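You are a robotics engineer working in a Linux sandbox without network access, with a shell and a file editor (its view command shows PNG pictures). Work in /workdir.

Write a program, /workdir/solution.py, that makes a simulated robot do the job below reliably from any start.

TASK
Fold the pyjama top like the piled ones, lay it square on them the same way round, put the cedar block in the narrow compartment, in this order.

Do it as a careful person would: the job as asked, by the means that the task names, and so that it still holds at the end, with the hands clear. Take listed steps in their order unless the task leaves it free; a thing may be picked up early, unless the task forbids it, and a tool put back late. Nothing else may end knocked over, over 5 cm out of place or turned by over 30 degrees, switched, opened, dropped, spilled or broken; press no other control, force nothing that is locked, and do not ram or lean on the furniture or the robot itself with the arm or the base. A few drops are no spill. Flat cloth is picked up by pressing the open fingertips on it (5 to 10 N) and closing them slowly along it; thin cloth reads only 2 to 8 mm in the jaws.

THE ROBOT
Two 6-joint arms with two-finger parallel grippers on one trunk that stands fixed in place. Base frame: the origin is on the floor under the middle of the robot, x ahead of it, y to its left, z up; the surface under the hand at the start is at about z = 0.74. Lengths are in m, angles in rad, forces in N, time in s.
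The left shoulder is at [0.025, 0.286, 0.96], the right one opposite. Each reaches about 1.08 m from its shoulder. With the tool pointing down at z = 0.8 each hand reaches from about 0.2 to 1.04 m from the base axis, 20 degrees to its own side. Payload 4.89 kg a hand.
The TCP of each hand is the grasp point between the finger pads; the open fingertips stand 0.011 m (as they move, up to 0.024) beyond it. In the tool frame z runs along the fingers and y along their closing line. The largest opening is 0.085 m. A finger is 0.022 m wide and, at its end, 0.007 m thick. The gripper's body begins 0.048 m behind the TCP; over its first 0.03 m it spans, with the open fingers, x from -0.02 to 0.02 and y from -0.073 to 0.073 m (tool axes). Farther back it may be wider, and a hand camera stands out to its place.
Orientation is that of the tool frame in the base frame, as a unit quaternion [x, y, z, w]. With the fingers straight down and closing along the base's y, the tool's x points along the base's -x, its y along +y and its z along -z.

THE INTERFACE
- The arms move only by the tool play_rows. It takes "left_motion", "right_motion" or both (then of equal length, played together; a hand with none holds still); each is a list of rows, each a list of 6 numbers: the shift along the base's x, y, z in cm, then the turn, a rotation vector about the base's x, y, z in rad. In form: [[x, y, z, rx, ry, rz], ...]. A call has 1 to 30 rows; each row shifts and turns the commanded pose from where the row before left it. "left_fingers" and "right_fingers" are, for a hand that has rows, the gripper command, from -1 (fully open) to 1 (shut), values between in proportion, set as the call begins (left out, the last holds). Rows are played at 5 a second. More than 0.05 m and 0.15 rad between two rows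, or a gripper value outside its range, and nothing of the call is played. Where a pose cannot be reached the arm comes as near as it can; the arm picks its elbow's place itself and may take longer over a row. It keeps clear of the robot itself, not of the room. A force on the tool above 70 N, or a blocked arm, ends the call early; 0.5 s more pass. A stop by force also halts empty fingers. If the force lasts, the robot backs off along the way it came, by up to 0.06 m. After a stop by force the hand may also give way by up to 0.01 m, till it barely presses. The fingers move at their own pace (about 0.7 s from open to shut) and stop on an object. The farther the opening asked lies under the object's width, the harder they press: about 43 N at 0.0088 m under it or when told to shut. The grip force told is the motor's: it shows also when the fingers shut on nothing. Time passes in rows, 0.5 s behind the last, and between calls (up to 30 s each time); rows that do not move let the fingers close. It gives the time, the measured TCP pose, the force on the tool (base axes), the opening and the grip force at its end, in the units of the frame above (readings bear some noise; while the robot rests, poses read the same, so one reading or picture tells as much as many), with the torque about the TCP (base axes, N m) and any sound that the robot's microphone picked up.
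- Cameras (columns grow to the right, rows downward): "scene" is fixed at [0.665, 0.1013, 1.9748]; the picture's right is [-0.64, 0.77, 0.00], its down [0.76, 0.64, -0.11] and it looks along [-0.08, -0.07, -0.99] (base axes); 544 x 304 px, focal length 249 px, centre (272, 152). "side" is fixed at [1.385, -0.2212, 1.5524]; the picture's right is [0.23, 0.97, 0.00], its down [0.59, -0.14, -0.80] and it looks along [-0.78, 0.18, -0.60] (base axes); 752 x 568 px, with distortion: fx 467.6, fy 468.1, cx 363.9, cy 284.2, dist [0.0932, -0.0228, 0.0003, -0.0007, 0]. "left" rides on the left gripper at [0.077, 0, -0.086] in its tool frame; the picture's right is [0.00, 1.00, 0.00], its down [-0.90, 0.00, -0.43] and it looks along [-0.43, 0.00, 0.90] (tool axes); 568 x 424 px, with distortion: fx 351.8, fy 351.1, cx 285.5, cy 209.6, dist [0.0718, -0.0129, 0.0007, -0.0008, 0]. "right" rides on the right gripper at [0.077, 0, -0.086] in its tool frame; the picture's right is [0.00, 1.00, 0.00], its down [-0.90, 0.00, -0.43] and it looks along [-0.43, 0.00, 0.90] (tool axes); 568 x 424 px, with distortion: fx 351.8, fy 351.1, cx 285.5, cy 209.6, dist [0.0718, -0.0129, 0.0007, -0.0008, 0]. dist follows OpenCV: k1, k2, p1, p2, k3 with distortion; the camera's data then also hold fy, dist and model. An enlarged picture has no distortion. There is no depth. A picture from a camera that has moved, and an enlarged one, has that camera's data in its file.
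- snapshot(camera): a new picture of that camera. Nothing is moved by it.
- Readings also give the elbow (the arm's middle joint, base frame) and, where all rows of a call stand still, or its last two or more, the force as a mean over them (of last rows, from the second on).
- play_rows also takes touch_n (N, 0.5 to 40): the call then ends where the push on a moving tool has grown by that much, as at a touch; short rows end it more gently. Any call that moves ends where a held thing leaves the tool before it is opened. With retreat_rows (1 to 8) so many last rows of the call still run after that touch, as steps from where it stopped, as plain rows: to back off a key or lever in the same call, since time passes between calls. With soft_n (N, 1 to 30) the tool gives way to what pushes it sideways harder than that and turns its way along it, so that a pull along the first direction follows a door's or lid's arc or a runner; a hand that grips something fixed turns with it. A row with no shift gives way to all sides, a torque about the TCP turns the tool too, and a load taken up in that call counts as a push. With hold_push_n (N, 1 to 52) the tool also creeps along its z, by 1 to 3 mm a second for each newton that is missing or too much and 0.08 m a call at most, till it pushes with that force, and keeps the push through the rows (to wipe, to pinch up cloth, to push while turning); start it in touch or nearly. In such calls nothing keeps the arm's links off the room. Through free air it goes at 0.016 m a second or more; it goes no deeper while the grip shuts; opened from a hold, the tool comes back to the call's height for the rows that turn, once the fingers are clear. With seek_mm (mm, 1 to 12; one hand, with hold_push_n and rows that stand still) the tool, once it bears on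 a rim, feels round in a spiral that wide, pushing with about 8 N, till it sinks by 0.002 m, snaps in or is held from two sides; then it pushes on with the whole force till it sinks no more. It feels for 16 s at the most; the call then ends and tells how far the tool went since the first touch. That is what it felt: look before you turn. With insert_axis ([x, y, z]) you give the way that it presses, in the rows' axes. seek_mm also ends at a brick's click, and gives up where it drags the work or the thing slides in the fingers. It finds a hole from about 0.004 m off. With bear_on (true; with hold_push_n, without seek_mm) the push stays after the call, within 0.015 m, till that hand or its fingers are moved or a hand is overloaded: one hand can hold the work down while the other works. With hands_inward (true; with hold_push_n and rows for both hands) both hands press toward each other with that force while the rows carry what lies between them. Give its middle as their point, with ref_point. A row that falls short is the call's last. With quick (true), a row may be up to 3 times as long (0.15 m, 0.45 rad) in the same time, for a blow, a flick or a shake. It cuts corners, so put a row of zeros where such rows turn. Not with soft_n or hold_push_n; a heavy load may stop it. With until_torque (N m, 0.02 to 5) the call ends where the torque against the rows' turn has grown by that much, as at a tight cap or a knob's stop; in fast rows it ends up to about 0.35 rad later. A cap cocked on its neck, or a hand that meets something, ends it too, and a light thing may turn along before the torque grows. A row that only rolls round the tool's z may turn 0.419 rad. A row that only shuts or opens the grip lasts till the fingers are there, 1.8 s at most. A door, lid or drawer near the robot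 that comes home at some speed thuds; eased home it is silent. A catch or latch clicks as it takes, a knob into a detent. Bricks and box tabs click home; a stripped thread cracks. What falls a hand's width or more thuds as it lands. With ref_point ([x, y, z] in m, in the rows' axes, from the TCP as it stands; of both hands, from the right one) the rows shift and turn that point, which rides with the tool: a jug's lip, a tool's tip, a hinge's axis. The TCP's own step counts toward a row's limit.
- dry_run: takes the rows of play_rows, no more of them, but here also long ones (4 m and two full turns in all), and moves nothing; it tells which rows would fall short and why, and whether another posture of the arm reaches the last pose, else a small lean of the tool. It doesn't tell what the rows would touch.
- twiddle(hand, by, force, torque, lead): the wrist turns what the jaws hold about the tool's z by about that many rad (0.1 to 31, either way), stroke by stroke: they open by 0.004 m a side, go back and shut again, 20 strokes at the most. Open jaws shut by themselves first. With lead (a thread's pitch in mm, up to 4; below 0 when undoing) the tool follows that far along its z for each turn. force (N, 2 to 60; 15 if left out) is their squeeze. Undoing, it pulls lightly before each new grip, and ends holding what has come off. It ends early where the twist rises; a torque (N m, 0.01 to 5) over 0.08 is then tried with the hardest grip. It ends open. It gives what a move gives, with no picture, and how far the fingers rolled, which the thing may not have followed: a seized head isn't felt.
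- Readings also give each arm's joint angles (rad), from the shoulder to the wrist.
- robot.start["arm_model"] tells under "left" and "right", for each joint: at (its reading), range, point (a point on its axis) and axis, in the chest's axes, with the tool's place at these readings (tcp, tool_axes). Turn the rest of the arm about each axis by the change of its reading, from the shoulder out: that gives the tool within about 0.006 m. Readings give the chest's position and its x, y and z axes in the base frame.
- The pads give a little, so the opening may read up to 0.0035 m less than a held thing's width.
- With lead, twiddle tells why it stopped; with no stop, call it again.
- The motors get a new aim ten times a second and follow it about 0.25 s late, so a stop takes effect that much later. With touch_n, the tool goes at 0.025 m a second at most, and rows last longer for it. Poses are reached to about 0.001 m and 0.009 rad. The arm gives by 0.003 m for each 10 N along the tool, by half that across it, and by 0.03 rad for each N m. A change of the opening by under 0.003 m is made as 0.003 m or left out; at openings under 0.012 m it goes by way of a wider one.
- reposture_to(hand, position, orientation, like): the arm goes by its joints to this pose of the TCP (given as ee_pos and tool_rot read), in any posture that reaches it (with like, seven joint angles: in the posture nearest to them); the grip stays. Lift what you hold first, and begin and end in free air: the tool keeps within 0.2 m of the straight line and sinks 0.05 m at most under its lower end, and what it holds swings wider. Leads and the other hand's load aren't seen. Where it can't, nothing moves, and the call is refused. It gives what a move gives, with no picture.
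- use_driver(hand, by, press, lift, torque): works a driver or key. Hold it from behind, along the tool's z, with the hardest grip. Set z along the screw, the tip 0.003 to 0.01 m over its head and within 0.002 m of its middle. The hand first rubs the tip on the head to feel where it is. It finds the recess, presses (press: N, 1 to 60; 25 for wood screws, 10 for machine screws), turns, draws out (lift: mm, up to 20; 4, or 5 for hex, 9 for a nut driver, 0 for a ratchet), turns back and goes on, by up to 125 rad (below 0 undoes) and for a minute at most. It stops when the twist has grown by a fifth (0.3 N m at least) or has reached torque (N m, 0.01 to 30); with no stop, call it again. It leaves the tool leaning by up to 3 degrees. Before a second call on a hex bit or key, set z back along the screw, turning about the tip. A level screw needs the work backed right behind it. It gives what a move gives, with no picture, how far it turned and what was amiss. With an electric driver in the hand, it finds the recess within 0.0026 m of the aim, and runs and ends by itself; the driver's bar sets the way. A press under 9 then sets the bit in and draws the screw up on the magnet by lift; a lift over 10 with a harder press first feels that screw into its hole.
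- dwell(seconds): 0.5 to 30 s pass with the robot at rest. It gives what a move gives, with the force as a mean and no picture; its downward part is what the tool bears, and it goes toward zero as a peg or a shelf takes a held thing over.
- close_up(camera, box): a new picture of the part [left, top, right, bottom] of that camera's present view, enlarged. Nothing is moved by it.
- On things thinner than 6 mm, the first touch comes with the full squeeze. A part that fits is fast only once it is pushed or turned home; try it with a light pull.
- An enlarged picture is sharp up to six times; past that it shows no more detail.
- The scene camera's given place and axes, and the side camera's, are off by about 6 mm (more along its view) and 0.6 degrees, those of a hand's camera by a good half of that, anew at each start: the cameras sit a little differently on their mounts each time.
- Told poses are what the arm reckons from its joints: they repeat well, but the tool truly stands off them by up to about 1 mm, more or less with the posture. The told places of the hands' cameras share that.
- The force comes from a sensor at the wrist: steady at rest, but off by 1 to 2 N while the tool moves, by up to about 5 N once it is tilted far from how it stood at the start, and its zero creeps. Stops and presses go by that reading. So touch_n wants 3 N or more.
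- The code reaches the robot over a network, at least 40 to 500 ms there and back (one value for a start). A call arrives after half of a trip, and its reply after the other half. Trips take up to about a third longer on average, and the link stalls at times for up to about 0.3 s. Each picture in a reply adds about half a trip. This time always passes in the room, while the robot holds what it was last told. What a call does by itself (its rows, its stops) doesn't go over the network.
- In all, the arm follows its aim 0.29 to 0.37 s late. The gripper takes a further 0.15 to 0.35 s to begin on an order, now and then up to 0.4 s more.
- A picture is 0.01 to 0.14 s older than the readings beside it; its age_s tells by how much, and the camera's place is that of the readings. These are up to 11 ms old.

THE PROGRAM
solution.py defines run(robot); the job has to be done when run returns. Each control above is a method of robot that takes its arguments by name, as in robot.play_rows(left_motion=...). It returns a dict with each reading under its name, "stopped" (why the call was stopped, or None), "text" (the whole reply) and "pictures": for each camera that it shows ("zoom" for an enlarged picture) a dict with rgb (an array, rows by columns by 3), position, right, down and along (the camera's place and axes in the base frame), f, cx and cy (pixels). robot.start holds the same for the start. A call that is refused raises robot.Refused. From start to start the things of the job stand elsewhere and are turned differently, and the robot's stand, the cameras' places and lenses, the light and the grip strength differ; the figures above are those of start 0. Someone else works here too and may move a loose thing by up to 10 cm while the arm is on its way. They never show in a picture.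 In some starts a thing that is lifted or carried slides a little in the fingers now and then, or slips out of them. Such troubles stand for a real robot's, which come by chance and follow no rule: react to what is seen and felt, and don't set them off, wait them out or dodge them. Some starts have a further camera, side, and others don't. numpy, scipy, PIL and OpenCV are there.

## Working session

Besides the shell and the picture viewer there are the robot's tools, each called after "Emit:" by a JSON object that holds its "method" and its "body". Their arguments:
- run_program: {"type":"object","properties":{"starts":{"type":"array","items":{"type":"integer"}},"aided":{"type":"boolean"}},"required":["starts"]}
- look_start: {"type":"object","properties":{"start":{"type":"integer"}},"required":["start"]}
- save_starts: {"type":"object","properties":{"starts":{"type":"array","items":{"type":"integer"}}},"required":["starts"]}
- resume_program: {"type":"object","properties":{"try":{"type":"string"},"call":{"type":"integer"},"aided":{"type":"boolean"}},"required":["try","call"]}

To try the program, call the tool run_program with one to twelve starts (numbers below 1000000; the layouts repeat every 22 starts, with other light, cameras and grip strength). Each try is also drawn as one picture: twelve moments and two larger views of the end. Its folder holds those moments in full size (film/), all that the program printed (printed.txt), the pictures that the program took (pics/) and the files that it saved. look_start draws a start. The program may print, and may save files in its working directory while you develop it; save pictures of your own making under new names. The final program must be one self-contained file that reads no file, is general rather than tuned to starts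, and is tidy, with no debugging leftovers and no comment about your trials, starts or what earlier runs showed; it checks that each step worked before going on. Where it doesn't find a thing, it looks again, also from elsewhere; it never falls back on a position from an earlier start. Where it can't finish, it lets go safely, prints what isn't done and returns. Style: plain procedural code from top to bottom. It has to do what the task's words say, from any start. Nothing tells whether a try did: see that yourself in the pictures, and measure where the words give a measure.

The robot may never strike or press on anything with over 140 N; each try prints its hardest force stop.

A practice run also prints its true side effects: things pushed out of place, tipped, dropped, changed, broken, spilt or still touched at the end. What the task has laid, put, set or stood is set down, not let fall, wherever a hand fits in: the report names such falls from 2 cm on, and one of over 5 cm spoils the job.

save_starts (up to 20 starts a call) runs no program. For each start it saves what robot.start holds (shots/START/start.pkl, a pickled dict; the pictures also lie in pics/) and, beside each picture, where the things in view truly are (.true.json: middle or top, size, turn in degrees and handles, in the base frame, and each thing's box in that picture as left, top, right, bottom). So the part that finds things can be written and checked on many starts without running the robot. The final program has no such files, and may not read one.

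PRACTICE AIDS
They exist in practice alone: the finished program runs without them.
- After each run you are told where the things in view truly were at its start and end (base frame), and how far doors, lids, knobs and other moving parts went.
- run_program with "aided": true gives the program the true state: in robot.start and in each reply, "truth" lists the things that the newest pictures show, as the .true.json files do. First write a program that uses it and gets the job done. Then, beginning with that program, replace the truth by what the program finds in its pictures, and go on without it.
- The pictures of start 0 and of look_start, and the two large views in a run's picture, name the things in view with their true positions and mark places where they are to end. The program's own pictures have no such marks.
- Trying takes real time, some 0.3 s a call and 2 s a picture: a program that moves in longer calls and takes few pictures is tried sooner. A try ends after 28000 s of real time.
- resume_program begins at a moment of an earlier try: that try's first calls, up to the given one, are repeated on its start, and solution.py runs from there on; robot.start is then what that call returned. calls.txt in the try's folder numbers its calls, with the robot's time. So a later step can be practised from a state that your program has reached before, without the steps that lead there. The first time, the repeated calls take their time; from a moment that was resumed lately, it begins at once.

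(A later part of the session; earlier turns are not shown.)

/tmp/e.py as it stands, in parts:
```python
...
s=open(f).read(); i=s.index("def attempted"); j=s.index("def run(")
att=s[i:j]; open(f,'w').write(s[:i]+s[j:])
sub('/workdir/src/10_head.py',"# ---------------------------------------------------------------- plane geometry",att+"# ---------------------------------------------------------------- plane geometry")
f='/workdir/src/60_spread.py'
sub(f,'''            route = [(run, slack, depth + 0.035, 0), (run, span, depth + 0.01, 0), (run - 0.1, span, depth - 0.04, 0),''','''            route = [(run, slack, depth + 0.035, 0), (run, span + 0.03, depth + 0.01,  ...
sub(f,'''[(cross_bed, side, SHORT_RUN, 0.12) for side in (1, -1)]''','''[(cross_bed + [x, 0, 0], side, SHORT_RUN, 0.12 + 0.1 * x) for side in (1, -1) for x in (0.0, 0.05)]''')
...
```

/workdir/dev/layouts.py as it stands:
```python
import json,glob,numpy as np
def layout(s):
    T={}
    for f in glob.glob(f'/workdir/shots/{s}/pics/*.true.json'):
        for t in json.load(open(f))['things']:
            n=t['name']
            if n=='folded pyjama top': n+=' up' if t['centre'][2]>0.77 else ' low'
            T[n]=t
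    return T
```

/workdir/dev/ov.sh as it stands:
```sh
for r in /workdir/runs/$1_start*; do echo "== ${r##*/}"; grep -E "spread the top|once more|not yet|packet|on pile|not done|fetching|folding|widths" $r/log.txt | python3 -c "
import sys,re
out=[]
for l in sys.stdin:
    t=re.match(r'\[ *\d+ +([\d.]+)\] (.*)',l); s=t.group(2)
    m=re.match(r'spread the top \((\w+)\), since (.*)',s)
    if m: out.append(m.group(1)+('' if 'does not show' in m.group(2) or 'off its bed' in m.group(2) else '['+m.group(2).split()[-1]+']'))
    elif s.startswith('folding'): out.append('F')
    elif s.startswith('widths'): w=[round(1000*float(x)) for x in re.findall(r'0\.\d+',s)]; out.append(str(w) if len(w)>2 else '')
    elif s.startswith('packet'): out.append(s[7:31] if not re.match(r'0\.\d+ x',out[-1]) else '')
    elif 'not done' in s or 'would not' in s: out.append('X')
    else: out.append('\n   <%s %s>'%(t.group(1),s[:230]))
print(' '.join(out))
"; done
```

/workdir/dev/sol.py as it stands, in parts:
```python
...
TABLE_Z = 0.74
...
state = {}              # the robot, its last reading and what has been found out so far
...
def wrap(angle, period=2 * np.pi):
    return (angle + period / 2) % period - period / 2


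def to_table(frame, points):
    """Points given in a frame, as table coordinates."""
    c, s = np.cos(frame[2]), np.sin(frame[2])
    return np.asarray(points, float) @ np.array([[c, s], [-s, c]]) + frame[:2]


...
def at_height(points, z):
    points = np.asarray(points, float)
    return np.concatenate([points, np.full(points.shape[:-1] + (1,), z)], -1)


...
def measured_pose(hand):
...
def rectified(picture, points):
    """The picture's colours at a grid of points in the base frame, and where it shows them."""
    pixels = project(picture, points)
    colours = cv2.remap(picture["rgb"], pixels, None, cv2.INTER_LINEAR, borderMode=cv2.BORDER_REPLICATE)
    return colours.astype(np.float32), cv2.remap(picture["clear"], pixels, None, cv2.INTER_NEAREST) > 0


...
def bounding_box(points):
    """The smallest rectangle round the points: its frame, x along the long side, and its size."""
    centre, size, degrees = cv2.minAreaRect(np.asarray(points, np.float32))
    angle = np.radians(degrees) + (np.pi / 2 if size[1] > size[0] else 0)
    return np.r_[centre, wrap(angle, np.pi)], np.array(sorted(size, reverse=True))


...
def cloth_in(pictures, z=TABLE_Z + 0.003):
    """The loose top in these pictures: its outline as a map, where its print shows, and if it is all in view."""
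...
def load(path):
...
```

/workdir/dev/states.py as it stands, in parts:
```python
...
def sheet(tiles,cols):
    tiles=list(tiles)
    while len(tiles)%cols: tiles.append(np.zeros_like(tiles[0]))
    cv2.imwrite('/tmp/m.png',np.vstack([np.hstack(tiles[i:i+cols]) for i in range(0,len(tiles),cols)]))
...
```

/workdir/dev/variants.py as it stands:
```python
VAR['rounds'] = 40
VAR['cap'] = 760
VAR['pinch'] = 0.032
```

Emit:
{"method": "run_program", "body": {"starts": [40,77,85,32,37,47,50,53,56,57,58,61], "aided": true}}

```text
start 40: the program ran to its end; ended at 990 s after 383 calls; force stops 0; side effects: none; picture: runs/025_start40/film.png
truly, at the start (base frame, m): yellow pyjama top middle [0.693, 0.375, 0.775], its own corners (two of the hem, then the upper outer ends) [[0.624, 0.398, 0.742], [0.679, 0.381, 0.741], [0.706, 0.277, 0.745], [0.65, 0.453, 0.741]], the middle of its top edge [0.782, 0.328, 0.742], 19% lying open; cedar block middle [0.48, -0.672, 0.751], turned -16.0 degrees; narrow compartment top [0.565, -0.489, 0.746], turned -91.0 degrees; folded pyjama top middle [0.397, -0.484, 0.777], turned -90.0 degrees; linen tray middle [0.441, -0.488, 0.751], turned -91.0 degrees; folded pyjama top middle [0.408, -0.492, 0.756], turned -92.0 degrees
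truly, at the end (base frame, m): yellow pyjama top middle [0.38, -0.485, 0.8], its own corners (two of the hem, then the upper outer ends) [[0.462, -0.461, 0.796], [0.471, -0.552, 0.793], [0.417, -0.429, 0.797], [0.442, -0.494, 0.806]], the middle of its top edge [0.494, -0.492, 0.789], 28% lying open; cedar block middle [0.563, -0.489, 0.757], turned 89.0 degrees; narrow compartment top [0.565, -0.489, 0.746], turned -91.0 degrees; folded pyjama top middle [0.395, -0.482, 0.777], turned -90.0 degrees; folded pyjama top middle [0.407, -0.49, 0.756], turned -93.0 degrees; linen tray middle [0.44, -0.486, 0.751], turned -91.0 degrees

start 77: the program ran to its end; ended at 390 s after 204 calls; force stops 0; side effects: none; picture: runs/025_start77/film.png
truly, at the start (base frame, m): yellow pyjama top middle [0.676, 0.383, 0.775], its own corners (two of the hem, then the upper outer ends) [[0.604, 0.394, 0.742], [0.661, 0.387, 0.741], [0.705, 0.289, 0.745], [0.621, 0.453, 0.741]], the middle of its top edge [0.771, 0.351, 0.742], 19% lying open; cedar block middle [0.413, -0.663, 0.751], turned 157.0 degrees; narrow compartment top [0.555, -0.489, 0.746], turned -94.0 degrees; folded pyjama top middle [0.388, -0.472, 0.777], turned -93.0 degrees
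truly, at the end (base frame, m): yellow pyjama top middle [0.418, -0.481, 0.8], its own corners (two of the hem, then the upper outer ends) [[0.508, -0.448, 0.793], [0.498, -0.533, 0.798], [0.475, -0.432, 0.804], [0.466, -0.538, 0.803]], the middle of its top edge [0.532, -0.49, 0.789], 27% lying open; cedar block middle [0.596, -0.494, 0.757], turned -94.0 degrees; narrow compartment top [0.596, -0.492, 0.746], turned -94.0 degrees; folded pyjama top middle [0.428, -0.478, 0.777], turned -93.0 degrees; folded pyjama top middle [0.439, -0.489, 0.756], turned -95.0 degrees; linen tray middle [0.472, -0.484, 0.751], turned -94.0 degrees

start 85: the program ran to its end; ended at 401 s after 189 calls; force stops 0; side effects: none; picture: runs/025_start85/film.png
truly, at the start (base frame, m): yellow pyjama top middle [0.913, 0.532, 0.775], its own corners (two of the hem, then the upper outer ends) [[0.841, 0.525, 0.742], [0.898, 0.533, 0.741], [0.964, 0.448, 0.745], [0.842, 0.586, 0.741]], the middle of its top edge [1.013, 0.525, 0.742], 19% lying open; cedar block middle [0.708, -0.509, 0.751], turned 178.0 degrees; narrow compartment top [0.805, -0.319, 0.746], turned -86.0 degrees; folded pyjama top middle [0.637, -0.329, 0.777], turned -84.0 degrees; folded pyjama top middle [0.651, -0.333, 0.756], turned -87.0 degrees; linen tray middle [0.681, -0.329, 0.751], turned -86.0 degrees
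truly, at the end (base frame, m): yellow pyjama top middle [0.632, -0.331, 0.8], its own corners (two of the hem, then the upper outer ends) [[0.721, -0.259, 0.797], [0.72, -0.388, 0.793], [0.717, -0.352, 0.792], [0.675, -0.363, 0.803]], the middle of its top edge [0.743, -0.302, 0.789], 28% lying open; cedar block middle [0.806, -0.32, 0.757], turned -87.0 degrees; narrow compartment top [0.805, -0.319, 0.746], turned -86.0 degrees

start 32: the program ran to its end; ended at 394 s after 199 calls; force stops 0; side effects: none; picture: runs/025_start32/film.png
truly, at the start (base frame, m): yellow pyjama top middle [0.638, -0.537, 0.775], its own corners (two of the hem, then the upper outer ends) [[0.71, -0.53, 0.742], [0.653, -0.537, 0.741], [0.586, -0.454, 0.745], [0.709, -0.591, 0.741]], the middle of its top edge [0.538, -0.531, 0.742], 19% lying open; cedar block middle [0.813, 0.502, 0.751], turned -141.0 degrees; narrow compartment top [0.736, 0.284, 0.746], turned 93.0 degrees; linen tray middle [0.86, 0.291, 0.751], turned 93.0 degrees; folded pyjama top middle [0.904, 0.29, 0.777], turned 94.0 degrees
truly, at the end (base frame, m): yellow pyjama top middle [0.921, 0.291, 0.8], its own corners (two of the hem, then the upper outer ends) [[0.842, 0.207, 0.793], [0.837, 0.35, 0.801], [0.892, 0.261, 0.801], [0.904, 0.284, 0.813]], the middle of its top edge [0.803, 0.292, 0.789], 30% lying open; cedar block middle [0.739, 0.288, 0.757], turned -87.0 degrees; narrow compartment top [0.737, 0.285, 0.746], turned 93.0 degrees

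start 37: the program ran to its end; ended at 555 s after 297 calls; force stops 0; side effects: none; picture: runs/025_start37/film.png
truly, at the start (base frame, m): yellow pyjama top middle [0.724, -0.495, 0.775], its own corners (two of the hem, then the upper outer ends) [[0.79, -0.523, 0.742], [0.736, -0.503, 0.741], [0.719, -0.397, 0.745], [0.76, -0.577, 0.741]], the middle of its top edge [0.639, -0.441, 0.742], 19% lying open; cedar block middle [0.904, 0.518, 0.751], turned -70.0 degrees; narrow compartment top [0.774, 0.329, 0.746], turned 94.0 degrees
truly, at the end (base frame, m): yellow pyjama top middle [0.953, 0.345, 0.8], its own corners (two of the hem, then the upper outer ends) [[0.869, 0.269, 0.795], [0.865, 0.394, 0.797], [0.881, 0.35, 0.806], [0.911, 0.393, 0.801]], the middle of its top edge [0.837, 0.338, 0.789], 28% lying open; cedar block middle [0.774, 0.33, 0.757], turned -86.0 degrees; narrow compartment top [0.775, 0.328, 0.746], turned 94.0 degrees

start 47: the program ran to its end; ended at 748 s after 309 calls; force stops 0; side effects: none; picture: runs/025_start47/film.png
truly, at the start (base frame, m): yellow pyjama top middle [0.624, -0.555, 0.775], its own corners (two of the hem, then the upper outer ends) [[0.694, -0.571, 0.742], [0.638, -0.56, 0.741], [0.601, -0.459, 0.745], [0.674, -0.629, 0.741]], the middle of its top edge [0.53, -0.517, 0.742], 19% lying open; cedar block middle [0.718, 0.519, 0.751], turned 102.0 degrees; narrow compartment top [0.603, 0.305, 0.746], turned 84.0 degrees; folded pyjama top middle [0.77, 0.286, 0.777], turned 86.0 degrees; linen tray middle [0.727, 0.293, 0.751], turned 84.0 degrees; folded pyjama top middle [0.761, 0.298, 0.756], turned 83.0 degrees
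truly, at the end (base frame, m): yellow pyjama top middle [0.786, 0.285, 0.799], its own corners (two of the hem, then the upper outer ends) [[0.686, 0.223, 0.793], [0.693, 0.326, 0.792], [0.739, 0.246, 0.797], [0.756, 0.344, 0.803]], the middle of its top edge [0.671, 0.296, 0.789], 29% lying open; cedar block middle [0.603, 0.306, 0.757], turned 85.0 degrees; narrow compartment top [0.603, 0.305, 0.746], turned 84.0 degrees

start 50: the program ran to its end; ended at 662 s after 264 calls; force stops 0; side effects: none; picture: runs/025_start50/film.png
truly, at the start (base frame, m): yellow pyjama top middle [0.663, -0.431, 0.775], its own corners (two of the hem, then the upper outer ends) [[0.735, -0.431, 0.742], [0.677, -0.433, 0.741], [0.62, -0.342, 0.745], [0.727, -0.492, 0.741]], the middle of its top edge [0.563, -0.413, 0.742], 19% lying open; cedar block middle [0.879, 0.585, 0.751], turned -122.0 degrees; narrow compartment top [0.746, 0.394, 0.746], turned 84.0 degrees; linen tray middle [0.87, 0.382, 0.751], turned 84.0 degrees; folded pyjama top middle [0.913, 0.374, 0.777], turned 86.0 degrees; folded pyjama top middle [0.903, 0.387, 0.756], turned 83.0 degrees
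truly, at the end (base frame, m): yellow pyjama top middle [0.921, 0.379, 0.799], its own corners (two of the hem, then the upper outer ends) [[0.832, 0.333, 0.796], [0.843, 0.432, 0.798], [0.865, 0.327, 0.797], [0.877, 0.42, 0.803]], the middle of its top edge [0.8, 0.382, 0.789], 29% lying open; cedar block middle [0.742, 0.396, 0.757], turned -94.0 degrees; narrow compartment top [0.743, 0.395, 0.746], turned 85.0 degrees

start 53: the program ran to its end; ended at 863 s after 368 calls; force stops 0; side effects: none; picture: runs/025_start53/film.png
truly, at the start (base frame, m): yellow pyjama top middle [0.616, -0.599, 0.775], its own corners (two of the hem, then the upper outer ends) [[0.688, -0.592, 0.742], [0.631, -0.599, 0.741], [0.564, -0.515, 0.745], [0.687, -0.653, 0.741]], the middle of its top edge [0.516, -0.592, 0.742], 19% lying open; cedar block middle [0.721, 0.424, 0.751], turned 148.0 degrees; narrow compartment top [0.616, 0.248, 0.746], turned 86.0 degrees; folded pyjama top middle [0.783, 0.233, 0.777], turned 87.0 degrees; linen tray middle [0.74, 0.239, 0.751], turned 86.0 degrees; folded pyjama top middle [0.773, 0.244, 0.756], turned 85.0 degrees
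truly, at the end (base frame, m): yellow pyjama top middle [0.569, -0.192, 0.769], its own corners (two of the hem, then the upper outer ends) [[0.659, -0.234, 0.742], [0.536, -0.149, 0.743], [0.536, -0.184, 0.741], [0.588, -0.266, 0.741]], the middle of its top edge [0.471, -0.256, 0.745], 20% lying open; cedar block middle [0.721, 0.424, 0.751], turned 148.0 degrees; narrow compartment top [0.616, 0.248, 0.746], turned 86.0 degrees

start 56: the program ran to its end; ended at 445 s after 234 calls; force stops 0; side effects: none; picture: runs/025_start56/film.png
truly, at the start (base frame, m): yellow pyjama top middle [0.513, -0.53, 0.775], its own corners (two of the hem, then the upper outer ends) [[0.584, -0.515, 0.742], [0.528, -0.529, 0.741], [0.452, -0.453, 0.745], [0.59, -0.576, 0.741]], the middle of its top edge [0.413, -0.535, 0.742], 19% lying open; cedar block middle [0.753, 0.514, 0.751], turned -87.0 degrees; narrow compartment top [0.595, 0.344, 0.746], turned 89.0 degrees; folded pyjama top middle [0.764, 0.336, 0.777], turned 90.0 degrees; linen tray middle [0.72, 0.341, 0.751], turned 89.0 degrees; folded pyjama top middle [0.753, 0.345, 0.756], turned 87.0 degrees
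truly, at the end (base frame, m): yellow pyjama top middle [0.778, 0.341, 0.8], its own corners (two of the hem, then the upper outer ends) [[0.69, 0.308, 0.791], [0.704, 0.387, 0.801], [0.733, 0.285, 0.797], [0.745, 0.383, 0.811]], the middle of its top edge [0.655, 0.344, 0.789], 28% lying open; cedar block middle [0.592, 0.346, 0.757], turned 87.0 degrees; narrow compartment top [0.595, 0.345, 0.746], turned 89.0 degrees

start 57: the program ran to its end; ended at 696 s after 304 calls; force stops 0; side effects: none; picture: runs/025_start57/film.png
truly, at the start (base frame, m): yellow pyjama top middle [0.676, -0.509, 0.775], its own corners (two of the hem, then the upper outer ends) [[0.748, -0.498, 0.742], [0.691, -0.508, 0.741], [0.62, -0.428, 0.745], [0.749, -0.559, 0.741]], the middle of its top edge [0.575, -0.507, 0.742], 19% lying open; cedar block middle [0.855, 0.533, 0.751], turned 10.0 degrees; narrow compartment top [0.694, 0.347, 0.746], turned 87.0 degrees; linen tray middle [0.818, 0.341, 0.751], turned 87.0 degrees; folded pyjama top middle [0.862, 0.335, 0.777], turned 88.0 degrees; folded pyjama top middle [0.852, 0.345, 0.756], turned 86.0 degrees
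truly, at the end (base frame, m): yellow pyjama top middle [0.878, 0.339, 0.8], its own corners (two of the hem, then the upper outer ends) [[0.798, 0.311, 0.795], [0.793, 0.393, 0.795], [0.856, 0.294, 0.805], [0.827, 0.357, 0.802]], the middle of its top edge [0.76, 0.351, 0.792], 27% lying open; cedar block middle [0.691, 0.349, 0.757], turned 88.0 degrees; narrow compartment top [0.694, 0.348, 0.746], turned 87.0 degrees

start 58: the program ran to its end; ended at 627 s after 251 calls; force stops 0; side effects: none; picture: runs/025_start58/film.png
truly, at the start (base frame, m): yellow pyjama top middle [0.682, -0.467, 0.775], its own corners (two of the hem, then the upper outer ends) [[0.749, -0.44, 0.742], [0.696, -0.463, 0.741], [0.608, -0.401, 0.745], [0.765, -0.499, 0.741]], the middle of its top edge [0.583, -0.489, 0.742], 19% lying open; cedar block middle [0.909, 0.545, 0.751], turned -159.0 degrees; narrow compartment top [0.732, 0.378, 0.746], turned 90.0 degrees
truly, at the end (base frame, m): yellow pyjama top middle [0.906, 0.374, 0.8], its own corners (two of the hem, then the upper outer ends) [[0.833, 0.32, 0.804], [0.823, 0.419, 0.797], [0.873, 0.325, 0.796], [0.864, 0.417, 0.801]], the middle of its top edge [0.788, 0.357, 0.789], 28% lying open; cedar block middle [0.727, 0.381, 0.757], turned -89.0 degrees; narrow compartment top [0.729, 0.379, 0.746], turned 91.0 degrees

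start 61: the program ran to its end; ended at 426 s after 221 calls; force stops 0; side effects: none; picture: runs/025_start61/film.png
truly, at the start (base frame, m): yellow pyjama top middle [0.574, -0.513, 0.775], its own corners (two of the hem, then the upper outer ends) [[0.643, -0.492, 0.742], [0.588, -0.51, 0.741], [0.506, -0.44, 0.745], [0.653, -0.552, 0.741]], the middle of its top edge [0.474, -0.525, 0.742], 18% lying open; cedar block middle [0.836, 0.532, 0.751], turned 65.0 degrees; narrow compartment top [0.691, 0.341, 0.746], turned 88.0 degrees; linen tray middle [0.815, 0.337, 0.751], turned 88.0 degrees
truly, at the end (base frame, m): yellow pyjama top middle [0.876, 0.332, 0.8], its own corners (two of the hem, then the upper outer ends) [[0.786, 0.309, 0.794], [0.798, 0.37, 0.8], [0.842, 0.277, 0.798], [0.846, 0.38, 0.809]], the middle of its top edge [0.755, 0.336, 0.789], 27% lying open; cedar block middle [0.691, 0.341, 0.757], turned -92.0 degrees; narrow compartment top [0.692, 0.341, 0.746], turned 88.0 degrees
```

```bash
cd /workdir; bash dev/ov.sh 025
```

```text
== 025_start32
draw draw ends shoulders[up] smooth F  F [75, 83, 88, 90] F 0.217 x 0.179 fill 0.920  
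   <338.5 on pile: beyond [-0. 17.  8.  7.] print [-16.   4.] 0.97 neck [-14.   6.] bulge [12.  3.] creases 0 TRUE c [[-93, -92], [-102, 93], [117, -82], [110, 84]] neck [-102.    8.] mid [14. -2.] top 0.822>
== 025_start37
draw draw ends hem shoulders[out] smooth[spread] shoulders[spread] smooth[spread] shoulders[spread] smooth F  F [81, 78, 85, 88] F 0.214 x 0.175 fill 0.933  
   <472.4 on pile: beyond [ 3.  6.  5. 17.] print [-9. 10.] 1.04 neck [-11.  17.] bulge [8. 8.] creases 0 TRUE c [[-104, -72], [-94, 102], [104, -80], [112, 81]] neck [-106.   13.] mid [12.  8.] top 0.823>
== 025_start40
draw draw ends hem ends ends shoulders[out] shoulders hem shoulders[up] shoulders[up] smooth hem ends[spread] shoulders[up] shoulders smooth hem shoulders[spread] smooth F  F [76, 76, 92, 79] F 0.219 x 0.170 fill 0.939  
   <923.8 on pile: beyond [-5. -4.  9. 12.] print [-10.  11.] 1.04 neck [-11.  17.] bulge [ 2. 11.] creases 0 TRUE c [[-94, -84], [-93, 100], [110, -82], [115, 79]] neck [-100.   10.] mid [15.  2.] top 0.822>
== 025_start47
draw draw draw draw draw draw ends hem draw ends shoulders[out] shoulders[out] smooth[spread] shoulders[spread] smooth F  F [74, 89, 84, 95] F 0.216 x 0.178 fill 0.938  
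   <713.5 on pile: beyond [-2.  7.  8.  8.] print [-4.  7.] 1.02 neck [-6.  6.] bulge [7. 5.] creases 0 TRUE c [[-94, -85], [-89, 99], [105, -87], [116, 81]] neck [-100.    4.] mid [16.  0.] top 0.820>
== 025_start50
draw draw ends draw ends shoulders[out] shoulders smooth shoulders[curled] smooth[curled] F  F [81, 79, 89, 88] F 0.224 x 0.172 fill 0.936  
   <592.1 on pile: beyond [ 8.  2.  3. 10.] print [-17.   6.] 0.98 neck [-18.   2.] bulge [3. 9.] creases 0 TRUE c [[-95, -97], [-102, 84], [110, -86], [107, 85]] neck [-110.   -2.] mid [12.  1.] top 0.820>
== 025_start53
draw draw ends draw 
   <205.3 once more: stopped in row 13 (right hand): the held thing left the tool; the commanded pose is now the measured one> draw ends ends draw draw ends shoulders[out] shoulders smooth shoulders[curled] smooth shoulders[curled] smooth F  F [83, 80, 85, 85] F 0.225 x 0.175 fill 0.937  
   <788.3 on pile: beyond [10.  9.  6.  9.] print [-16.   3.] 1.00 neck [-23.  -3.] bulge [13.  5.] creases 0 TRUE c [[-100, -90], [-106, 95], [115, -81], [112, 82]] neck [-112.   -0.] mid [9. 1.] top 0.819> 
   <788.3 not yet: the top on the pile is not square> 
   <811.9 fetching the top from the tray> X X X
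== 025_start56
draw draw ends shoulders[out] smooth[curled] shoulders[curled] smooth[curled] F  F [77, 83, 86, 86] F 0.222 x 0.172 fill 0.956  
   <367.1 on pile: beyond [ 4. -0.  8.  3.] print [-11.   3.] 1.07 neck [-14.   8.] bulge [5. 3.] creases 0 TRUE c [[-101, -84], [-97, 95], [108, -84], [117, 85]] neck [-106.    6.] mid [16.  2.] top 0.821>
== 025_start57
draw draw draw draw draw ends hem draw ends shoulders[up] hem shoulders[spread] smooth F  F [78, 77, 85, 83] F 0.223 x 0.171 fill 0.934  
   <633.3 on pile: beyond [ 5. -1. 10.  5.] print [-10.   7.] 1.06 neck [-11.  15.] bulge [6. 4.] creases 0 TRUE c [[-99, -81], [-94, 92], [112, -84], [118, 78]] neck [-100.   14.] mid [18.  3.] top 0.821>
== 025_start58
draw draw ends hem ends shoulders[out] smooth shoulders[curled] smooth F  F [78, 82, 87, 90] F 0.214 x 0.175 fill 0.949  
   <551.4 on pile: beyond [14. 15.  0.  2.] print [-13.  -6.] 1.00 neck [-12. -17.] bulge [6. 6.] creases 0 TRUE c [[-94, -103], [-107, 71], [108, -85], [105, 85]] neck [-109.  -15.] mid [ 9. -5.] top 0.822>
== 025_start61
draw draw ends shoulders[out] smooth[curled] F  F [77, 77, 86, 85] F 0.222 x 0.174 fill 0.931  
   <328.8 on pile: beyond [ 3. -1.  8. -0.] print [-10.  -1.] 1.03 neck [-12.   2.] bulge [2. 2.] creases 0 TRUE c [[-101, -86], [-99, 88], [107, -86], [114, 84]] neck [-107.    3.] mid [14. -1.] top 0.817> 
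   <364.8 once more: the cedar block is not in the fingers>
== 025_start77
draw draw ends hem shoulders[askew] smooth F  F [75, 80, 86, 84] F 0.219 x 0.169 fill 0.934  
   <324.9 on pile: beyond [ 2. -5.  5.  9.] print [-17.   4.] 0.95 neck [-15.  12.] bulge [3. 6.] creases 0 TRUE c [[-105, -78], [-100, 98], [108, -83], [112, 87]] neck [-104.   10.] mid [10.  4.] top 0.818> 
   <353.6 once more: a hand fell short of its goal> X
== 025_start85
draw draw ends shoulders[up] shoulders smooth hem F  F [66, 84, 77, 90] F 0.222 x 0.164 fill 0.949  
   <370.0 on pile: beyond [ 4.  9.  3. -6.] print [-18. -11.] 1.13 neck [-21. -18.] bulge [7. 4.] creases 0 TRUE c [[-109, -86], [-110, 78], [106, -78], [103, 80]] neck [-108.  -15.] mid [6. 1.] top 0.824>
```

```bash
cd /workdir; cat dev/v_stack.py; python3 dev/v_stack.py '025*' 300 1 4
```

```text
import sys,glob; sys.path.insert(0,'/workdir/dev')
from states import *
tiles=[]
W=int(sys.argv[2]); n=int(sys.argv[3])
for f in sorted(glob.glob('/workdir/runs/%s/d*_stack.pkl'%sys.argv[1])):
    pics=load(f); pile=pile_frame()
    for k,p in enumerate(pics[:n]):
        g=np.stack(np.meshgrid(np.linspace(-0.15,0.15,W),np.linspace(-0.15,0.15,W),indexing='ij'),-1)
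        c,sh=rectified(p,at_height(to_table(pile,g),TABLE_Z+0.06).astype(np.float32))
        im=np.ascontiguousarray(np.clip(c[...,::-1],0,255).astype(np.uint8))
        if k==0:
            a=((np.array([-1,1])[:,None]*PILE_SIZE/2+0.15)/0.3*W).astype(int)
            for x in a[:,0]:
                for y in a[:,1]: cv2.drawMarker(im,(int(y),int(x)),(255,0,0),0,9)
            cv2.putText(im,f.split('runs/')[1][:-10],(2,12),0,0.45,(255,255,255),1)
        tiles.append(im)
sheet(tiles,int(sys.argv[4]))
```

View /tmp/m.png

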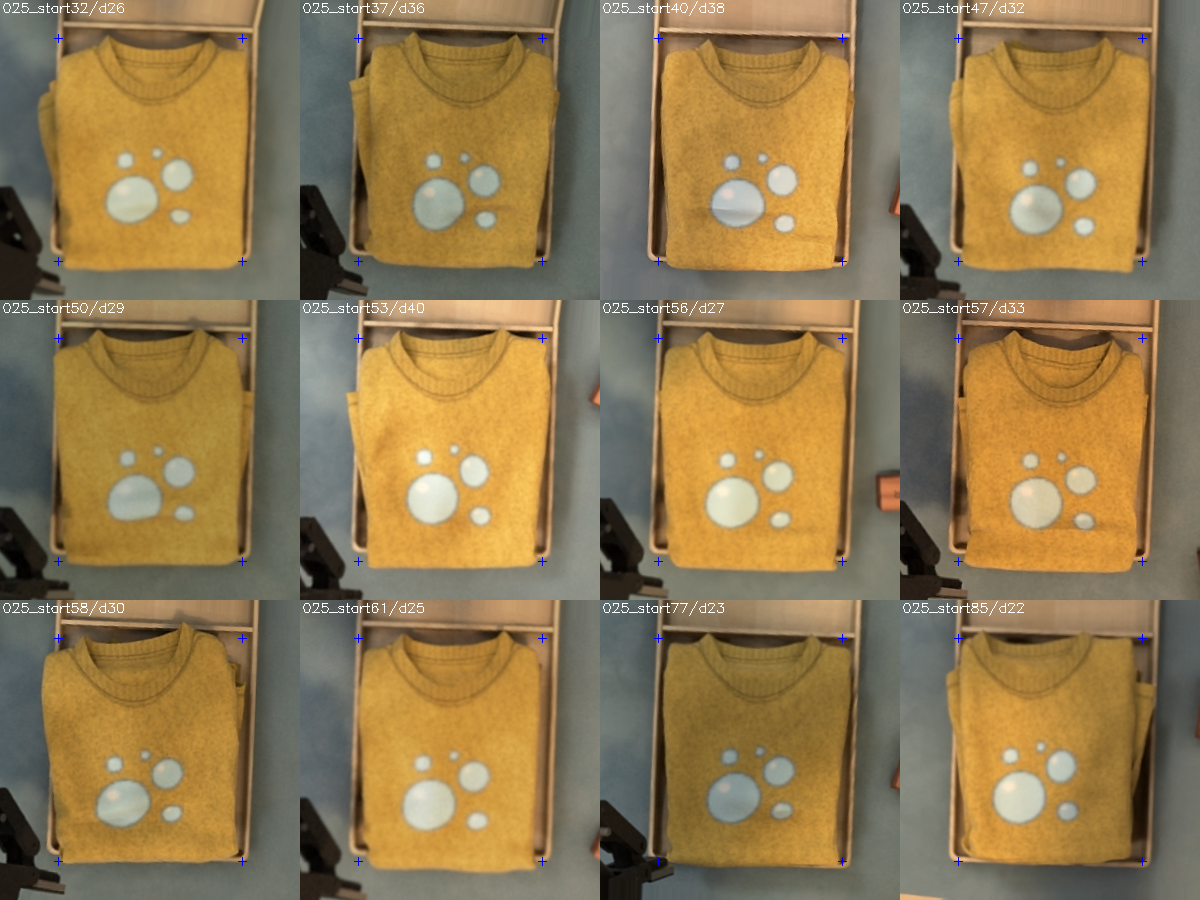

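```bash
cd /workdir; tail -40 runs/025_start77/log.txt | cut -c1-260; tail -25 runs/025_start77/calls.txt | cut -c1-250
```

```text
[1470 267.1] grips [-0.0020582243315745447] 0 {'left': array([ 0.5453,  0.0612,  0.745 , -1.4181, -0.    , -0.    ]), 'right': array([ 0.5669, -0.0663,  0.745 ,  1.7234,  0.    ,  0.    ])}
[1471 267.1] grips [-0.03619595008555976] 0 {'left': array([ 0.5453,  0.0612,  0.745 , -1.4181, -0.    , -0.    ]), 'right': array([ 0.5669, -0.0663,  0.745 ,  1.7234,  0.    ,  0.    ])}
[1471 267.1] tray place (0.003716814692820418, array([ 0.4721, -0.4836,  3.0693])) [ 0.4322 -0.4807  3.0693]
[1471 267.1] sliding the tray within reach of both hands
[1473 269.6] fit [ 0.4319 -0.4802  3.0697] [0.0009 0.0018 0.0039] [0.0016]
[1480 277.8] rim r z10.5 w6.0 F[0.1, 0.1, 1.0]
[1485 281.2] slid r z10.6 w6.0 F[-0.1, -1.0, 0.0]
[1492 288.4] fit [ 0.4725 -0.4861  3.0753] [0.0014 0.0021 0.003 ] [0.0014]
[1493 289.6] fit [ 0.4728 -0.486   3.0778] [0.0013 0.0022 0.0034] [0.0015]
[1495 291.3] fit [ 0.4281 -0.4782  3.1131] [0.0018 0.0022 0.0041] [0.0019 0.0032]
[1495 291.3] tray [ 0.4728 -0.486   3.0778] 266.34507356217637 pile [ 0.4281 -0.4782  3.1131] 268.36797724979454 (array([ 0.057 , -0.0096]), 0.0027559999999999998) [-0.061 -0.001]
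[1498 294.8] packet 0.220 x 0.169 fill 0.932 {'top_z': 0.776, 'lies_open': 0.24}
[1498 294.8] laying the top on the pile
[1499 294.8] grips [0.003716814692820411] 0 {'left': array([ 0.5448,  0.0614,  0.7483, -1.4104, -0.2962, -0.0479]), 'right': array([ 0.5665, -0.0662,  0.745 ,  1.7312,  0.    ,  0.    ])}
[1515 301.5] pressed l z7.7 w32.5 F[-1.7, 1.5, 3.4] r z6.5 w32.5 F[0.2, -1.2, 2.2]
[1540 303.8] pinched l z8.2 w4.4 F[-0.2, 2.3, 6.4] r z6.3 w6.5 F[0.2, -0.7, 7.4]
[1564 305.3] lifted l z19.9 w4.4 F[-0.7, 0.1, -1.8] r z19.3 w6.5 F[0.8, 0.4, 0.6]
[1715 316.7] down l z66.0 w4.1 F[0.4, -0.2, -0.3] r z64.5 w6.5 F[1.8, -0.4, 1.4]
[1715 316.7] lean [0.30099862422671997, 0.00848528985960899]
[1737 323.0] fit [ 0.4728 -0.4851  3.0788] [0.0009 0.0017 0.0043] [0.0017]
[1739 324.9] on pile: beyond [ 2. -5.  5.  9.] print [-17.   4.] 0.95 neck [-15.  12.] bulge [3. 6.] creases 0 TRUE c [[-105, -78], [-100, 98], [108, -83], [112, 87]] neck [-104.   10.] mid [10.  4.] top 0.818
[1740 324.9] pushing the tray back
[1743 327.4] fit [ 0.473  -0.4853  3.0773] [0.0009 0.0017 0.0045] [0.0018]
[1747 332.4] a hand fell short of its goal
[1747 332.4] pushing the tray back
[1750 335.8] fit [ 0.4729 -0.4853  3.0786] [0.001  0.0019 0.0045] [0.0017]
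[1752 340.5] a hand fell short of its goal
[1755 343.9] fit [ 0.4728 -0.4849  3.0766] [0.0008 0.0018 0.0043] [0.0018]
[1758 347.0] block [ 0.4128 -0.6641 -0.3805] [0.072  0.0397]
[1761 350.2] block [ 0.4115 -0.6653 -0.3948] [0.0734 0.0446]
[1764 353.6] once more: a hand fell short of its goal
[1768 360.1] fit [ 0.473  -0.4858  3.0787] [0.0009 0.0019 0.0042] [0.0017]
[1771 363.2] block [ 0.4131 -0.6642 -0.3805] [0.072  0.0397]
[1774 367.4] block [ 0.4114 -0.6652 -0.3948] [0.0731 0.0446]
[1778 372.9] block r z-1.9 w70.0 F[0.8, -0.4, 0.8]
[1780 374.2] block r z35.9 w70.0 F[0.6, 0.3, -0.4]
[1789 382.7] set True r z4.3 w70.0 F[1.4, -0.4, 0.7]
[1794 387.1] block [ 0.5968 -0.4952  1.4969] [0.0738 0.0415]
[1795 389.6] not done: the tray is not back in its place
[1795 389.6] the hands are at rest
180 343.9 s snapshot
181 347.0 s play_rows
182 347.1 s snapshot
183 350.2 s play_rows
184 350.3 s snapshot
185 352.5 s play_rows
186 353.6 s play_rows
187 355.0 s play_rows
188 360.1 s play_rows
189 360.2 s snapshot
190 363.2 s play_rows
191 363.3 s snapshot
192 367.4 s play_rows
193 367.4 s snapshot
194 368.8 s play_rows
195 370.9 s play_rows
196 372.9 s play_rows
197 374.2 s play_rows
198 379.4 s play_rows
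199 382.7 s play_rows
200 384.0 s play_rows
201 385.9 s play_rows
202 387.1 s play_rows
203 387.2 s snapshot
204 389.6 s play_rows
```

```bash
cd /workdir; ls runs/025_start77 | head -80; sed -n 165,180p runs/025_start77/calls.txt; cat runs/025_start77/printed.txt | tail; ls runs/025_start77/pics | tail -20
```

```text
calls.txt
d01_round.pkl
d02_calib.pkl
d03_tray.pkl
d04_pile.pkl
d05_top.pkl
d06_top.pkl
d07_top.pkl
d08_top.pkl
d09_top.pkl
d10_top.pkl
d11_top.pkl
d12_top.pkl
d13_top.pkl
d14_top.pkl
d15_tray.pkl
d16_tray.pkl
d17_tray.pkl
d18_tray.pkl
d19_pile.pkl
d20_top.pkl
d22_tray.pkl
d23_stack.pkl
d25_tray.pkl
d26_tray.pkl
d27_tray.pkl
d28_block.pkl
d29_tray.pkl
d30_block.pkl
d31_home.pkl
film
film.png
log.txt
pics
printed.txt
solution.py
v01_round.jpg
v05_top.jpg
v06_top.jpg
v07_top.jpg
v08_top.jpg
v09_top.jpg
v10_top.jpg
v11_top.jpg
v12_fold.jpg
v13_fold.jpg
v14_fold.jpg
v20_fold.jpg
v21_carry.jpg
v24_done.jpg
165 319.6 s play_rows
166 323.0 s play_rows
167 323.0 s snapshot
168 324.9 s play_rows
169 325.0 s snapshot
170 325.3 s close_up
171 327.4 s play_rows
172 327.5 s snapshot
173 331.0 s play_rows
174 332.4 s play_rows
175 335.8 s play_rows
176 335.8 s snapshot
177 339.4 s play_rows
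178 340.5 s play_rows
179 343.9 s play_rows
180 343.9 s snapshot
205_zoom.json
205_zoom.png
207_right.json
207_right.png
212_right.json
212_right.png
216_right.json
216_right.png
218_right.json
218_right.png
221_right.json
221_right.png
226_right.json
226_right.png
228_right.json
228_right.png
230_right.json
230_right.png
241_right.json
241_right.png
```

```bash
cd /workdir; cat dev/states.py dev/mock.py; cat dev/t_fuzz.py
```

```text
import sys,glob,os; sys.path.insert(0,'/workdir/dev')
from sol import *
def cached(f):
    c=f.replace('.pkl','.cloth')
    if os.path.exists(c): return pickle.load(open(c,'rb'))
    cl=cloth_in(load(f)); cl.pop('pictures'); cl['view']={k:(v.astype(np.float16) if v.dtype!=bool else v) for k,v in cl['view'].items()}
    pickle.dump(cl,open(c,'wb')); return cl
def tile(cl,lines,text,w=260,half=0.3):
    v={k:(x.astype(np.float32) if x.dtype!=bool else x) for k,x in cl['view'].items()}
    im=render(v,[],cl,half); c=(cl['points'].min(0)+cl['points'].max(0))/2
    im=cv2.resize(im,(w,w),interpolation=cv2.INTER_AREA)
    for k,l in enumerate(lines):
        p=((np.asarray(l)-c)/(2*half)*w+w/2)[:,::-1]
        if len(p)<=2:
            for q in p: cv2.circle(im,tuple(int(x) for x in q),4,(255,0,0),-1)
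        else: cv2.polylines(im,[np.round(p*16).astype(np.int32)],True,[(0,0,255),(0,255,0),(255,255,0)][k%3],1,cv2.LINE_AA,4)
    for k,t in enumerate(text.split('\n')): cv2.putText(im,t,(2,11+12*k),0,0.38,(255,255,255),1)
    return im
def sheet(tiles,cols):
    tiles=list(tiles)
    while len(tiles)%cols: tiles.append(np.zeros_like(tiles[0]))
    cv2.imwrite('/tmp/m.png',np.vstack([np.hstack(tiles[i:i+cols]) for i in range(0,len(tiles),cols)]))
def tops(pattern):
    return [f.replace('/v','/d').replace('.jpg','.pkl') for f in sorted(glob.glob('/workdir/runs/'+pattern+'/v*_top.jpg'))]
def label(f): return f.split('runs/')[1].replace('_start','s').replace('_top.pkl','')
import sys; sys.path.insert(0,'/workdir/dev')
import sol
from sol import *
from layouts import layout
class Mock:
    class Refused(Exception): pass
    def __init__(s):
        s.r={'time':0.0,'stopped':None}
        for h in HANDS:
            s.r[h+'_ee_pos']=np.array([0.55,0.3*SIDE[h],1.08]); s.r[h+'_tool_rot']=np.array([0,1.,0,0]); s.r[h+'_grip_width']=0.085; s.r[h+'_contact_force']=np.array([0,0,7.])
        s.start=dict(s.r); s.log=[]
    def play_rows(s,**k):
        for h in HANDS:
            if h+'_motion' in k:
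                rows=np.array(k[h+'_motion']); assert len(rows)<=30
                assert np.linalg.norm(rows[:,:3],axis=1).max()<5 and np.linalg.norm(rows[:,3:],axis=1).max()<0.15,(rows)
                R=Rotation.from_quat(s.r[h+'_tool_rot']); p=s.r[h+'_ee_pos']
                for r in rows: p=p+r[:3]/100; R=Rotation.from_rotvec(r[3:])*R
                s.r[h+'_ee_pos']=p; s.r[h+'_tool_rot']=R.as_quat(); n=len(rows)
                if h+'_fingers' in k: s.r[h+'_grip_width']=max(0.003,(1-k[h+'_fingers'])/2*0.085)
        s.r['time']+=0.2*n+0.7
        return dict(s.r)
def fake_cloth(poly):
    mask=map_polygon(poly); depth=cv2.GaussianBlur(signed_distance(mask),(0,0),0.8); points=mask_points(mask)
    contour=max(cv2.findContours(mask.astype(np.uint8),cv2.RETR_EXTERNAL,cv2.CHAIN_APPROX_NONE)[0],key=len)
    return {'mask':mask,'depth':depth,'points':points,'centre':points.mean(0),'outline':MAP_ORIGIN+MAP_CELL*contour[:,0,::-1],'area':mask.sum()*MAP_CELL**2,'print':np.zeros(MAP_SHAPE,bool),'whole':True,
      'view':{'bright':np.ones(MAP_SHAPE,np.float32)}}
def setup(s):
    T=layout(s); m=Mock(); state.clear(); state.update(robot=m,reading=m.start,mounts={},table_tint={},shut={h:False for h in HANDS})
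    return T,m
def scene(s):
    T,m=setup(s)
    c='/workdir/shots/%d/table.pkl'%s
    if not os.path.exists(c):
        st=pickle.load(open('/workdir/shots/%d/start.pkl'%s,'rb')); state['reading']=st
        p=tagged(st['pictures']['scene'],'scene'); p['clear'][:]=1; learn_table_tint(p); v=top_view([p])
        pickle.dump(find_things(v)['table'],open(c,'wb')); state['reading']=m.start
    tb=pickle.load(open(c,'rb')); 
    far=box_corners(*tb)[:,0].max(); tb=(np.array([far-0.385,tb[0][1],np.pi/2]),np.array([1.21,0.77]))
    import glob
    fs=sorted(glob.glob('/workdir/runs/01[5-9]_start%d/d02_calib.pkl'%s))
    if fs: tb=pickle.load(open(fs[-1],'rb'))[1]['table']
    else: print('no table',s)
    state['table']=tb
    C=T['narrow compartment']; a=wrap(np.radians(C['yaw']-90)); tray=np.r_[C['top'][:2]+0.124*direction(a),a]; state['tray']=(tray,TRAY_SIZE)
    state['pile']=np.r_[to_table(tray,(0.044,0)),a]
    if 'folded pyjama top up' in T: P=T['folded pyjama top up']; state['pile']=np.r_[P['centre'][:2],wrap(np.radians(P['yaw']-90))]
    state['pile_in_tray']=np.r_[to_frame(tray,state['pile'][:2]),wrap(state['pile'][2]-a)]
    B=T['cedar block']; state['block']=(np.r_[B['centre'][:2],np.radians(B['yaw'])],BLOCK_SIZE)
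    state['top']=(np.r_[T['yellow pyjama top']['centre'][:2],0],np.array([.2,.2]))
    map_free_space(); return T,m
import sys; sys.path.insert(0,'/workdir/dev')
from mock import *
import collections
VAR['snaps']=False
said=[]
sol.dbg=lambda *a: None; sol.say=lambda t: said.append(t)
rng=np.random.default_rng(int(sys.argv[1]))
class Faulty(Mock):
    rows=0; at=1e9; lose=(); events=[]
    def play_rows(s,**k):
        n=max(len(k.get(h+'_motion',())) for h in HANDS)
        for h in HANDS:
            if h+'_fingers' in k and k[h+'_fingers']<0.99 and 0.0007<s.r[h+'_grip_width']<0.006:
                s.events.append((room_under(h),measured_pose(h)[2]-TABLE_Z))
        lost={h:s.r[h+'_grip_width']==0 and k.get(h+'_fingers',1)>0.99 for h in HANDS}
        if s.rows+n>s.at:
            m=int(s.at-s.rows)+1; s.at=1e9
            r=Mock.play_rows(s,**{a:(v[:m] if a.endswith('motion') else v) for a,v in k.items()})
            for h in s.lose:
                if s.r[h+'_grip_width']<0.006: s.r[h+'_grip_width']=0.0
            return dict(s.r,stopped='slip')
        s.rows+=n; Mock.play_rows(s,**k)
        for h in HANDS:
            if lost[h]: s.r[h+'_grip_width']=0.0
            elif s.r[h+'_grip_width']==0.003: s.r[h+'_grip_width']=0.004
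        return dict(s.r)
count=collections.Counter()
for s in map(int,sys.argv[2:]):
    T,m=scene(s); choose_beds(); bed=state['bed']; cb=state['cross_bed']; home=state['tray']
    flat=fake_cloth(to_table(bed,OUTLINE)); pre=np.r_[to_table(bed,(-SMOOTHING,0)),bed[2]]
    spots=to_table(bed,[0.215,0.068]*BOTH_SIDES); pl=tray_place_for(spots,bed[2],0.225)
    def lay(): state['tray']=pl,TRAY_SIZE; map_free_space(); lay_packet(fake_cloth(to_table(bed,rectangle(0,0.225,-.087,.087))),bed,0.225)
    def anyframe(): 
        a=rng.uniform(-np.pi,np.pi); return np.r_[to_table(bed,(0.2,0))+rng.normal(0,0.04,2)-0.21*direction(a),a]
    def sh():
        f=anyframe(); spread_by_shoulders(fake_cloth(to_table(f,OUTLINE)),f,to_table(f,SHOULDER*BOTH_SIDES))
    def hem():
        f=anyframe(); spread_by_hem(fake_cloth(to_table(f,OUTLINE)),to_table(f,HEM_CORNER*BOTH_SIDES))
    def ends():
        f=anyframe(); c=fake_cloth(to_table(f,rectangle(-0.02,0.45,-0.05,0.05))); spread_between_ends(c,farthest_ends(c))
    def draw():
        f=anyframe(); c=fake_cloth(to_table(f,rectangle(-0.02,0.45,-0.05,0.05))); draw_out(c,farthest_ends(c)[0])
    steps={'sh':sh,'hem':hem,'ends':ends,'draw':draw,'lay':lay,'lay2':lay,'fold':lambda: fold_over(plan_side_fold(bed,CUFF,HEM_CORNER),0)}
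    for name,f in list(steps.items())*2:
        m=Faulty(); m.events=[]; state.update(robot=m,reading=m.start,shut={h:False for h in HANDS},tray=home); map_free_space(); said.clear()
        m.at=rng.uniform(25,85); m.lose=[(),('left',),('right',),HANDS][rng.integers(4)]
        try: f(); why='ok'
        except Failed as e: why=str(e)
        m.at=1e9; count[name,why]+=1
        try:
            put_down(); travel({h:pose((0.3,0.3*SIDE[h]),0.46) for h in HANDS},{h:OPEN for h in HANDS})
        except Failed as e: print(s,name,why,m.lose,'STUCK',e,[measured_pose(h).round(2) for h in HANDS],flush=True)
        bad=[e for e in m.events if why!='ok' and (e[0]<0.05 or e[1]>0.06)]
        if said or bad: print(s,name,why,m.lose,said,np.round(bad,2).tolist(),flush=True)
print(sorted(count.items()))
```

```bash
cd /workdir; ls runs/025_start77/film; python3 - <<'E'
import sys; sys.path.insert(0,'/workdir/dev')
from sol import *
for n in ('d15_tray','d16_tray','d17_tray','d22_tray','d23_stack','d25_tray','d26_tray','d27_tray','d28_block','d29_tray','d30_block','d31_home'):
    load('/workdir/runs/025_start77/%s.pkl'%n); r=state['reading']
    print(n, 'R', measured_pose('right').round(2), r['right_joint angles'], 'L', measured_pose('left').round(2))
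print(r.keys())
E
```

```text
00_0s.png
01_23s.png
02_45s.png
03_71s.png
04_97s.png
05_119s.png
06_150s.png
07_176s.png
08_220s.png
09_278s.png
10_331s.png
11_390s.png
d15_tray R [ 0.56 -0.49  1.06 -0.14  0.03  0.14] [-0.396, 0.093, 0.0, 1.595, 1.55, 1.595, -0.255] L [ 0.38  0.5   1.14 -0.    0.   -0.  ]
d16_tray R [ 0.56 -0.49  1.06 -0.14  0.02  0.13] [-0.389, 0.089, 0.0, 1.6, 1.559, 1.607, -0.246] L [ 0.38  0.5   1.14 -0.    0.   -0.  ]
d17_tray R [ 0.6  -0.49  1.06 -0.14  0.02  0.13] [-0.368, 0.185, 0.0, 1.489, 1.545, 1.602, -0.232] L [ 0.38  0.5   1.14 -0.    0.   -0.  ]
d22_tray R [ 0.6  -0.5   1.06 -0.14  0.02  0.13] [-0.374, 0.183, 0.0, 1.492, 1.55, 1.597, -0.23] L [ 0.32 -0.41  0.92 -1.61 -0.3   0.01]
d23_stack R [ 0.44 -0.48  1.14 -0.16  0.02  0.13] [-0.478, -0.208, 0.0, 1.662, 1.33, 1.613, -0.318] L [ 0.32 -0.41  0.92 -1.61 -0.3   0.01]
d25_tray R [ 0.6  -0.49  1.06 -0.14  0.02  0.14] [-0.368, 0.192, 0.0, 1.48, 1.532, 1.6, -0.229] L [ 0.32 -0.41  0.92 -1.61 -0.3   0.01]
d26_tray R [ 0.6  -0.5   1.06 -0.14  0.02  0.14] [-0.37, 0.185, 0.0, 1.487, 1.539, 1.604, -0.229] L [ 0.32 -0.41  0.92 -1.61 -0.3   0.01]
d27_tray R [ 0.6  -0.5   1.06 -0.13  0.01  0.14] [-0.367, 0.188, 0.0, 1.485, 1.543, 1.607, -0.23] L [ 0.32 -0.41  0.91 -1.61 -0.3   0.01]
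d28_block R [ 0.43 -0.67  1.02 -0.59  0.08  0.11] [-0.874, -0.03, 0.0, 1.831, 1.67, 1.606, -0.278] L [ 0.32 -0.41  0.92 -1.61 -0.3   0.01]
d29_tray R [ 0.6  -0.49  1.06 -0.13  0.01  0.13] [-0.367, 0.187, 0.0, 1.485, 1.543, 1.606, -0.23] L [ 0.38  0.5   1.14 -0.   -0.01 -0.  ]
d30_block R [ 0.43 -0.68  1.02 -0.6   0.08  0.12] [-0.883, -0.03, 0.0, 1.831, 1.669, 1.613, -0.276] L [ 0.38  0.5   1.14 -0.   -0.   -0.  ]
d31_home R [ 0.62 -0.5   0.97 -0.14  0.02  0.13] [-0.361, 0.278, 0.0, 1.613, 1.763, 1.599, -0.222] L [ 0.38  0.5   1.14 -0.   -0.   -0.  ]
dict_keys(['stopped', 'text', 'time', 'left_ee_pos', 'left_tool_rot', 'left_contact_force', 'left_moment', 'left_grip_width', 'left_grasp_force', 'left_joint angles', 'left_elbow', 'right_ee_pos', 'right_tool_rot', 'right_contact_force', 'right_moment', 'right_grip_width', 'right_grasp_force', 'right_joint angles', 'right_elbow', "right joints allow a turn about the tool's z of", 'chest position', 'chest axes', 'truth'])
```

```bash
cd /workdir; cat > /tmp/vp.py <<'E'
import sys,glob; sys.path.insert(0,'/workdir/dev')
from states import *
tiles=[]; W=250
for f in sorted(glob.glob('/workdir/runs/%s/d*_stack.pkl'%sys.argv[1])):
    d=os.path.dirname(f); n=int(os.path.basename(f)[1:3])
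    t=[g for g in sorted(glob.glob(d+'/d*_top.pkl')) if int(os.path.basename(g)[1:3])<n][-1]
    pics=load(t); cl=cloth_in(pics,TABLE_Z+0.014); box,size=bounding_box(cl['outline']); bed=state['bed']
    a=bed[2]+wrap(box[2]-bed[2],np.pi/2); fr=np.r_[box[:2],a]
    g=np.stack(np.meshgrid(np.linspace(-0.14,0.14,W),np.linspace(0.14,-0.14,W),indexing='ij'),-1)
    c,sh=rectified(pics[-1],at_height(to_table(fr,g),TABLE_Z+0.018).astype(np.float32))
    im=np.ascontiguousarray(np.clip(c[...,::-1],0,255).astype(np.uint8))
    cv2.putText(im,f.split('runs/')[1][:-10],(2,12),0,0.45,(255,255,255),1)
    tiles.append(im)
sheet(tiles,4)
E
python3 /tmp/vp.py '025*'
```

```text
(no output)
```

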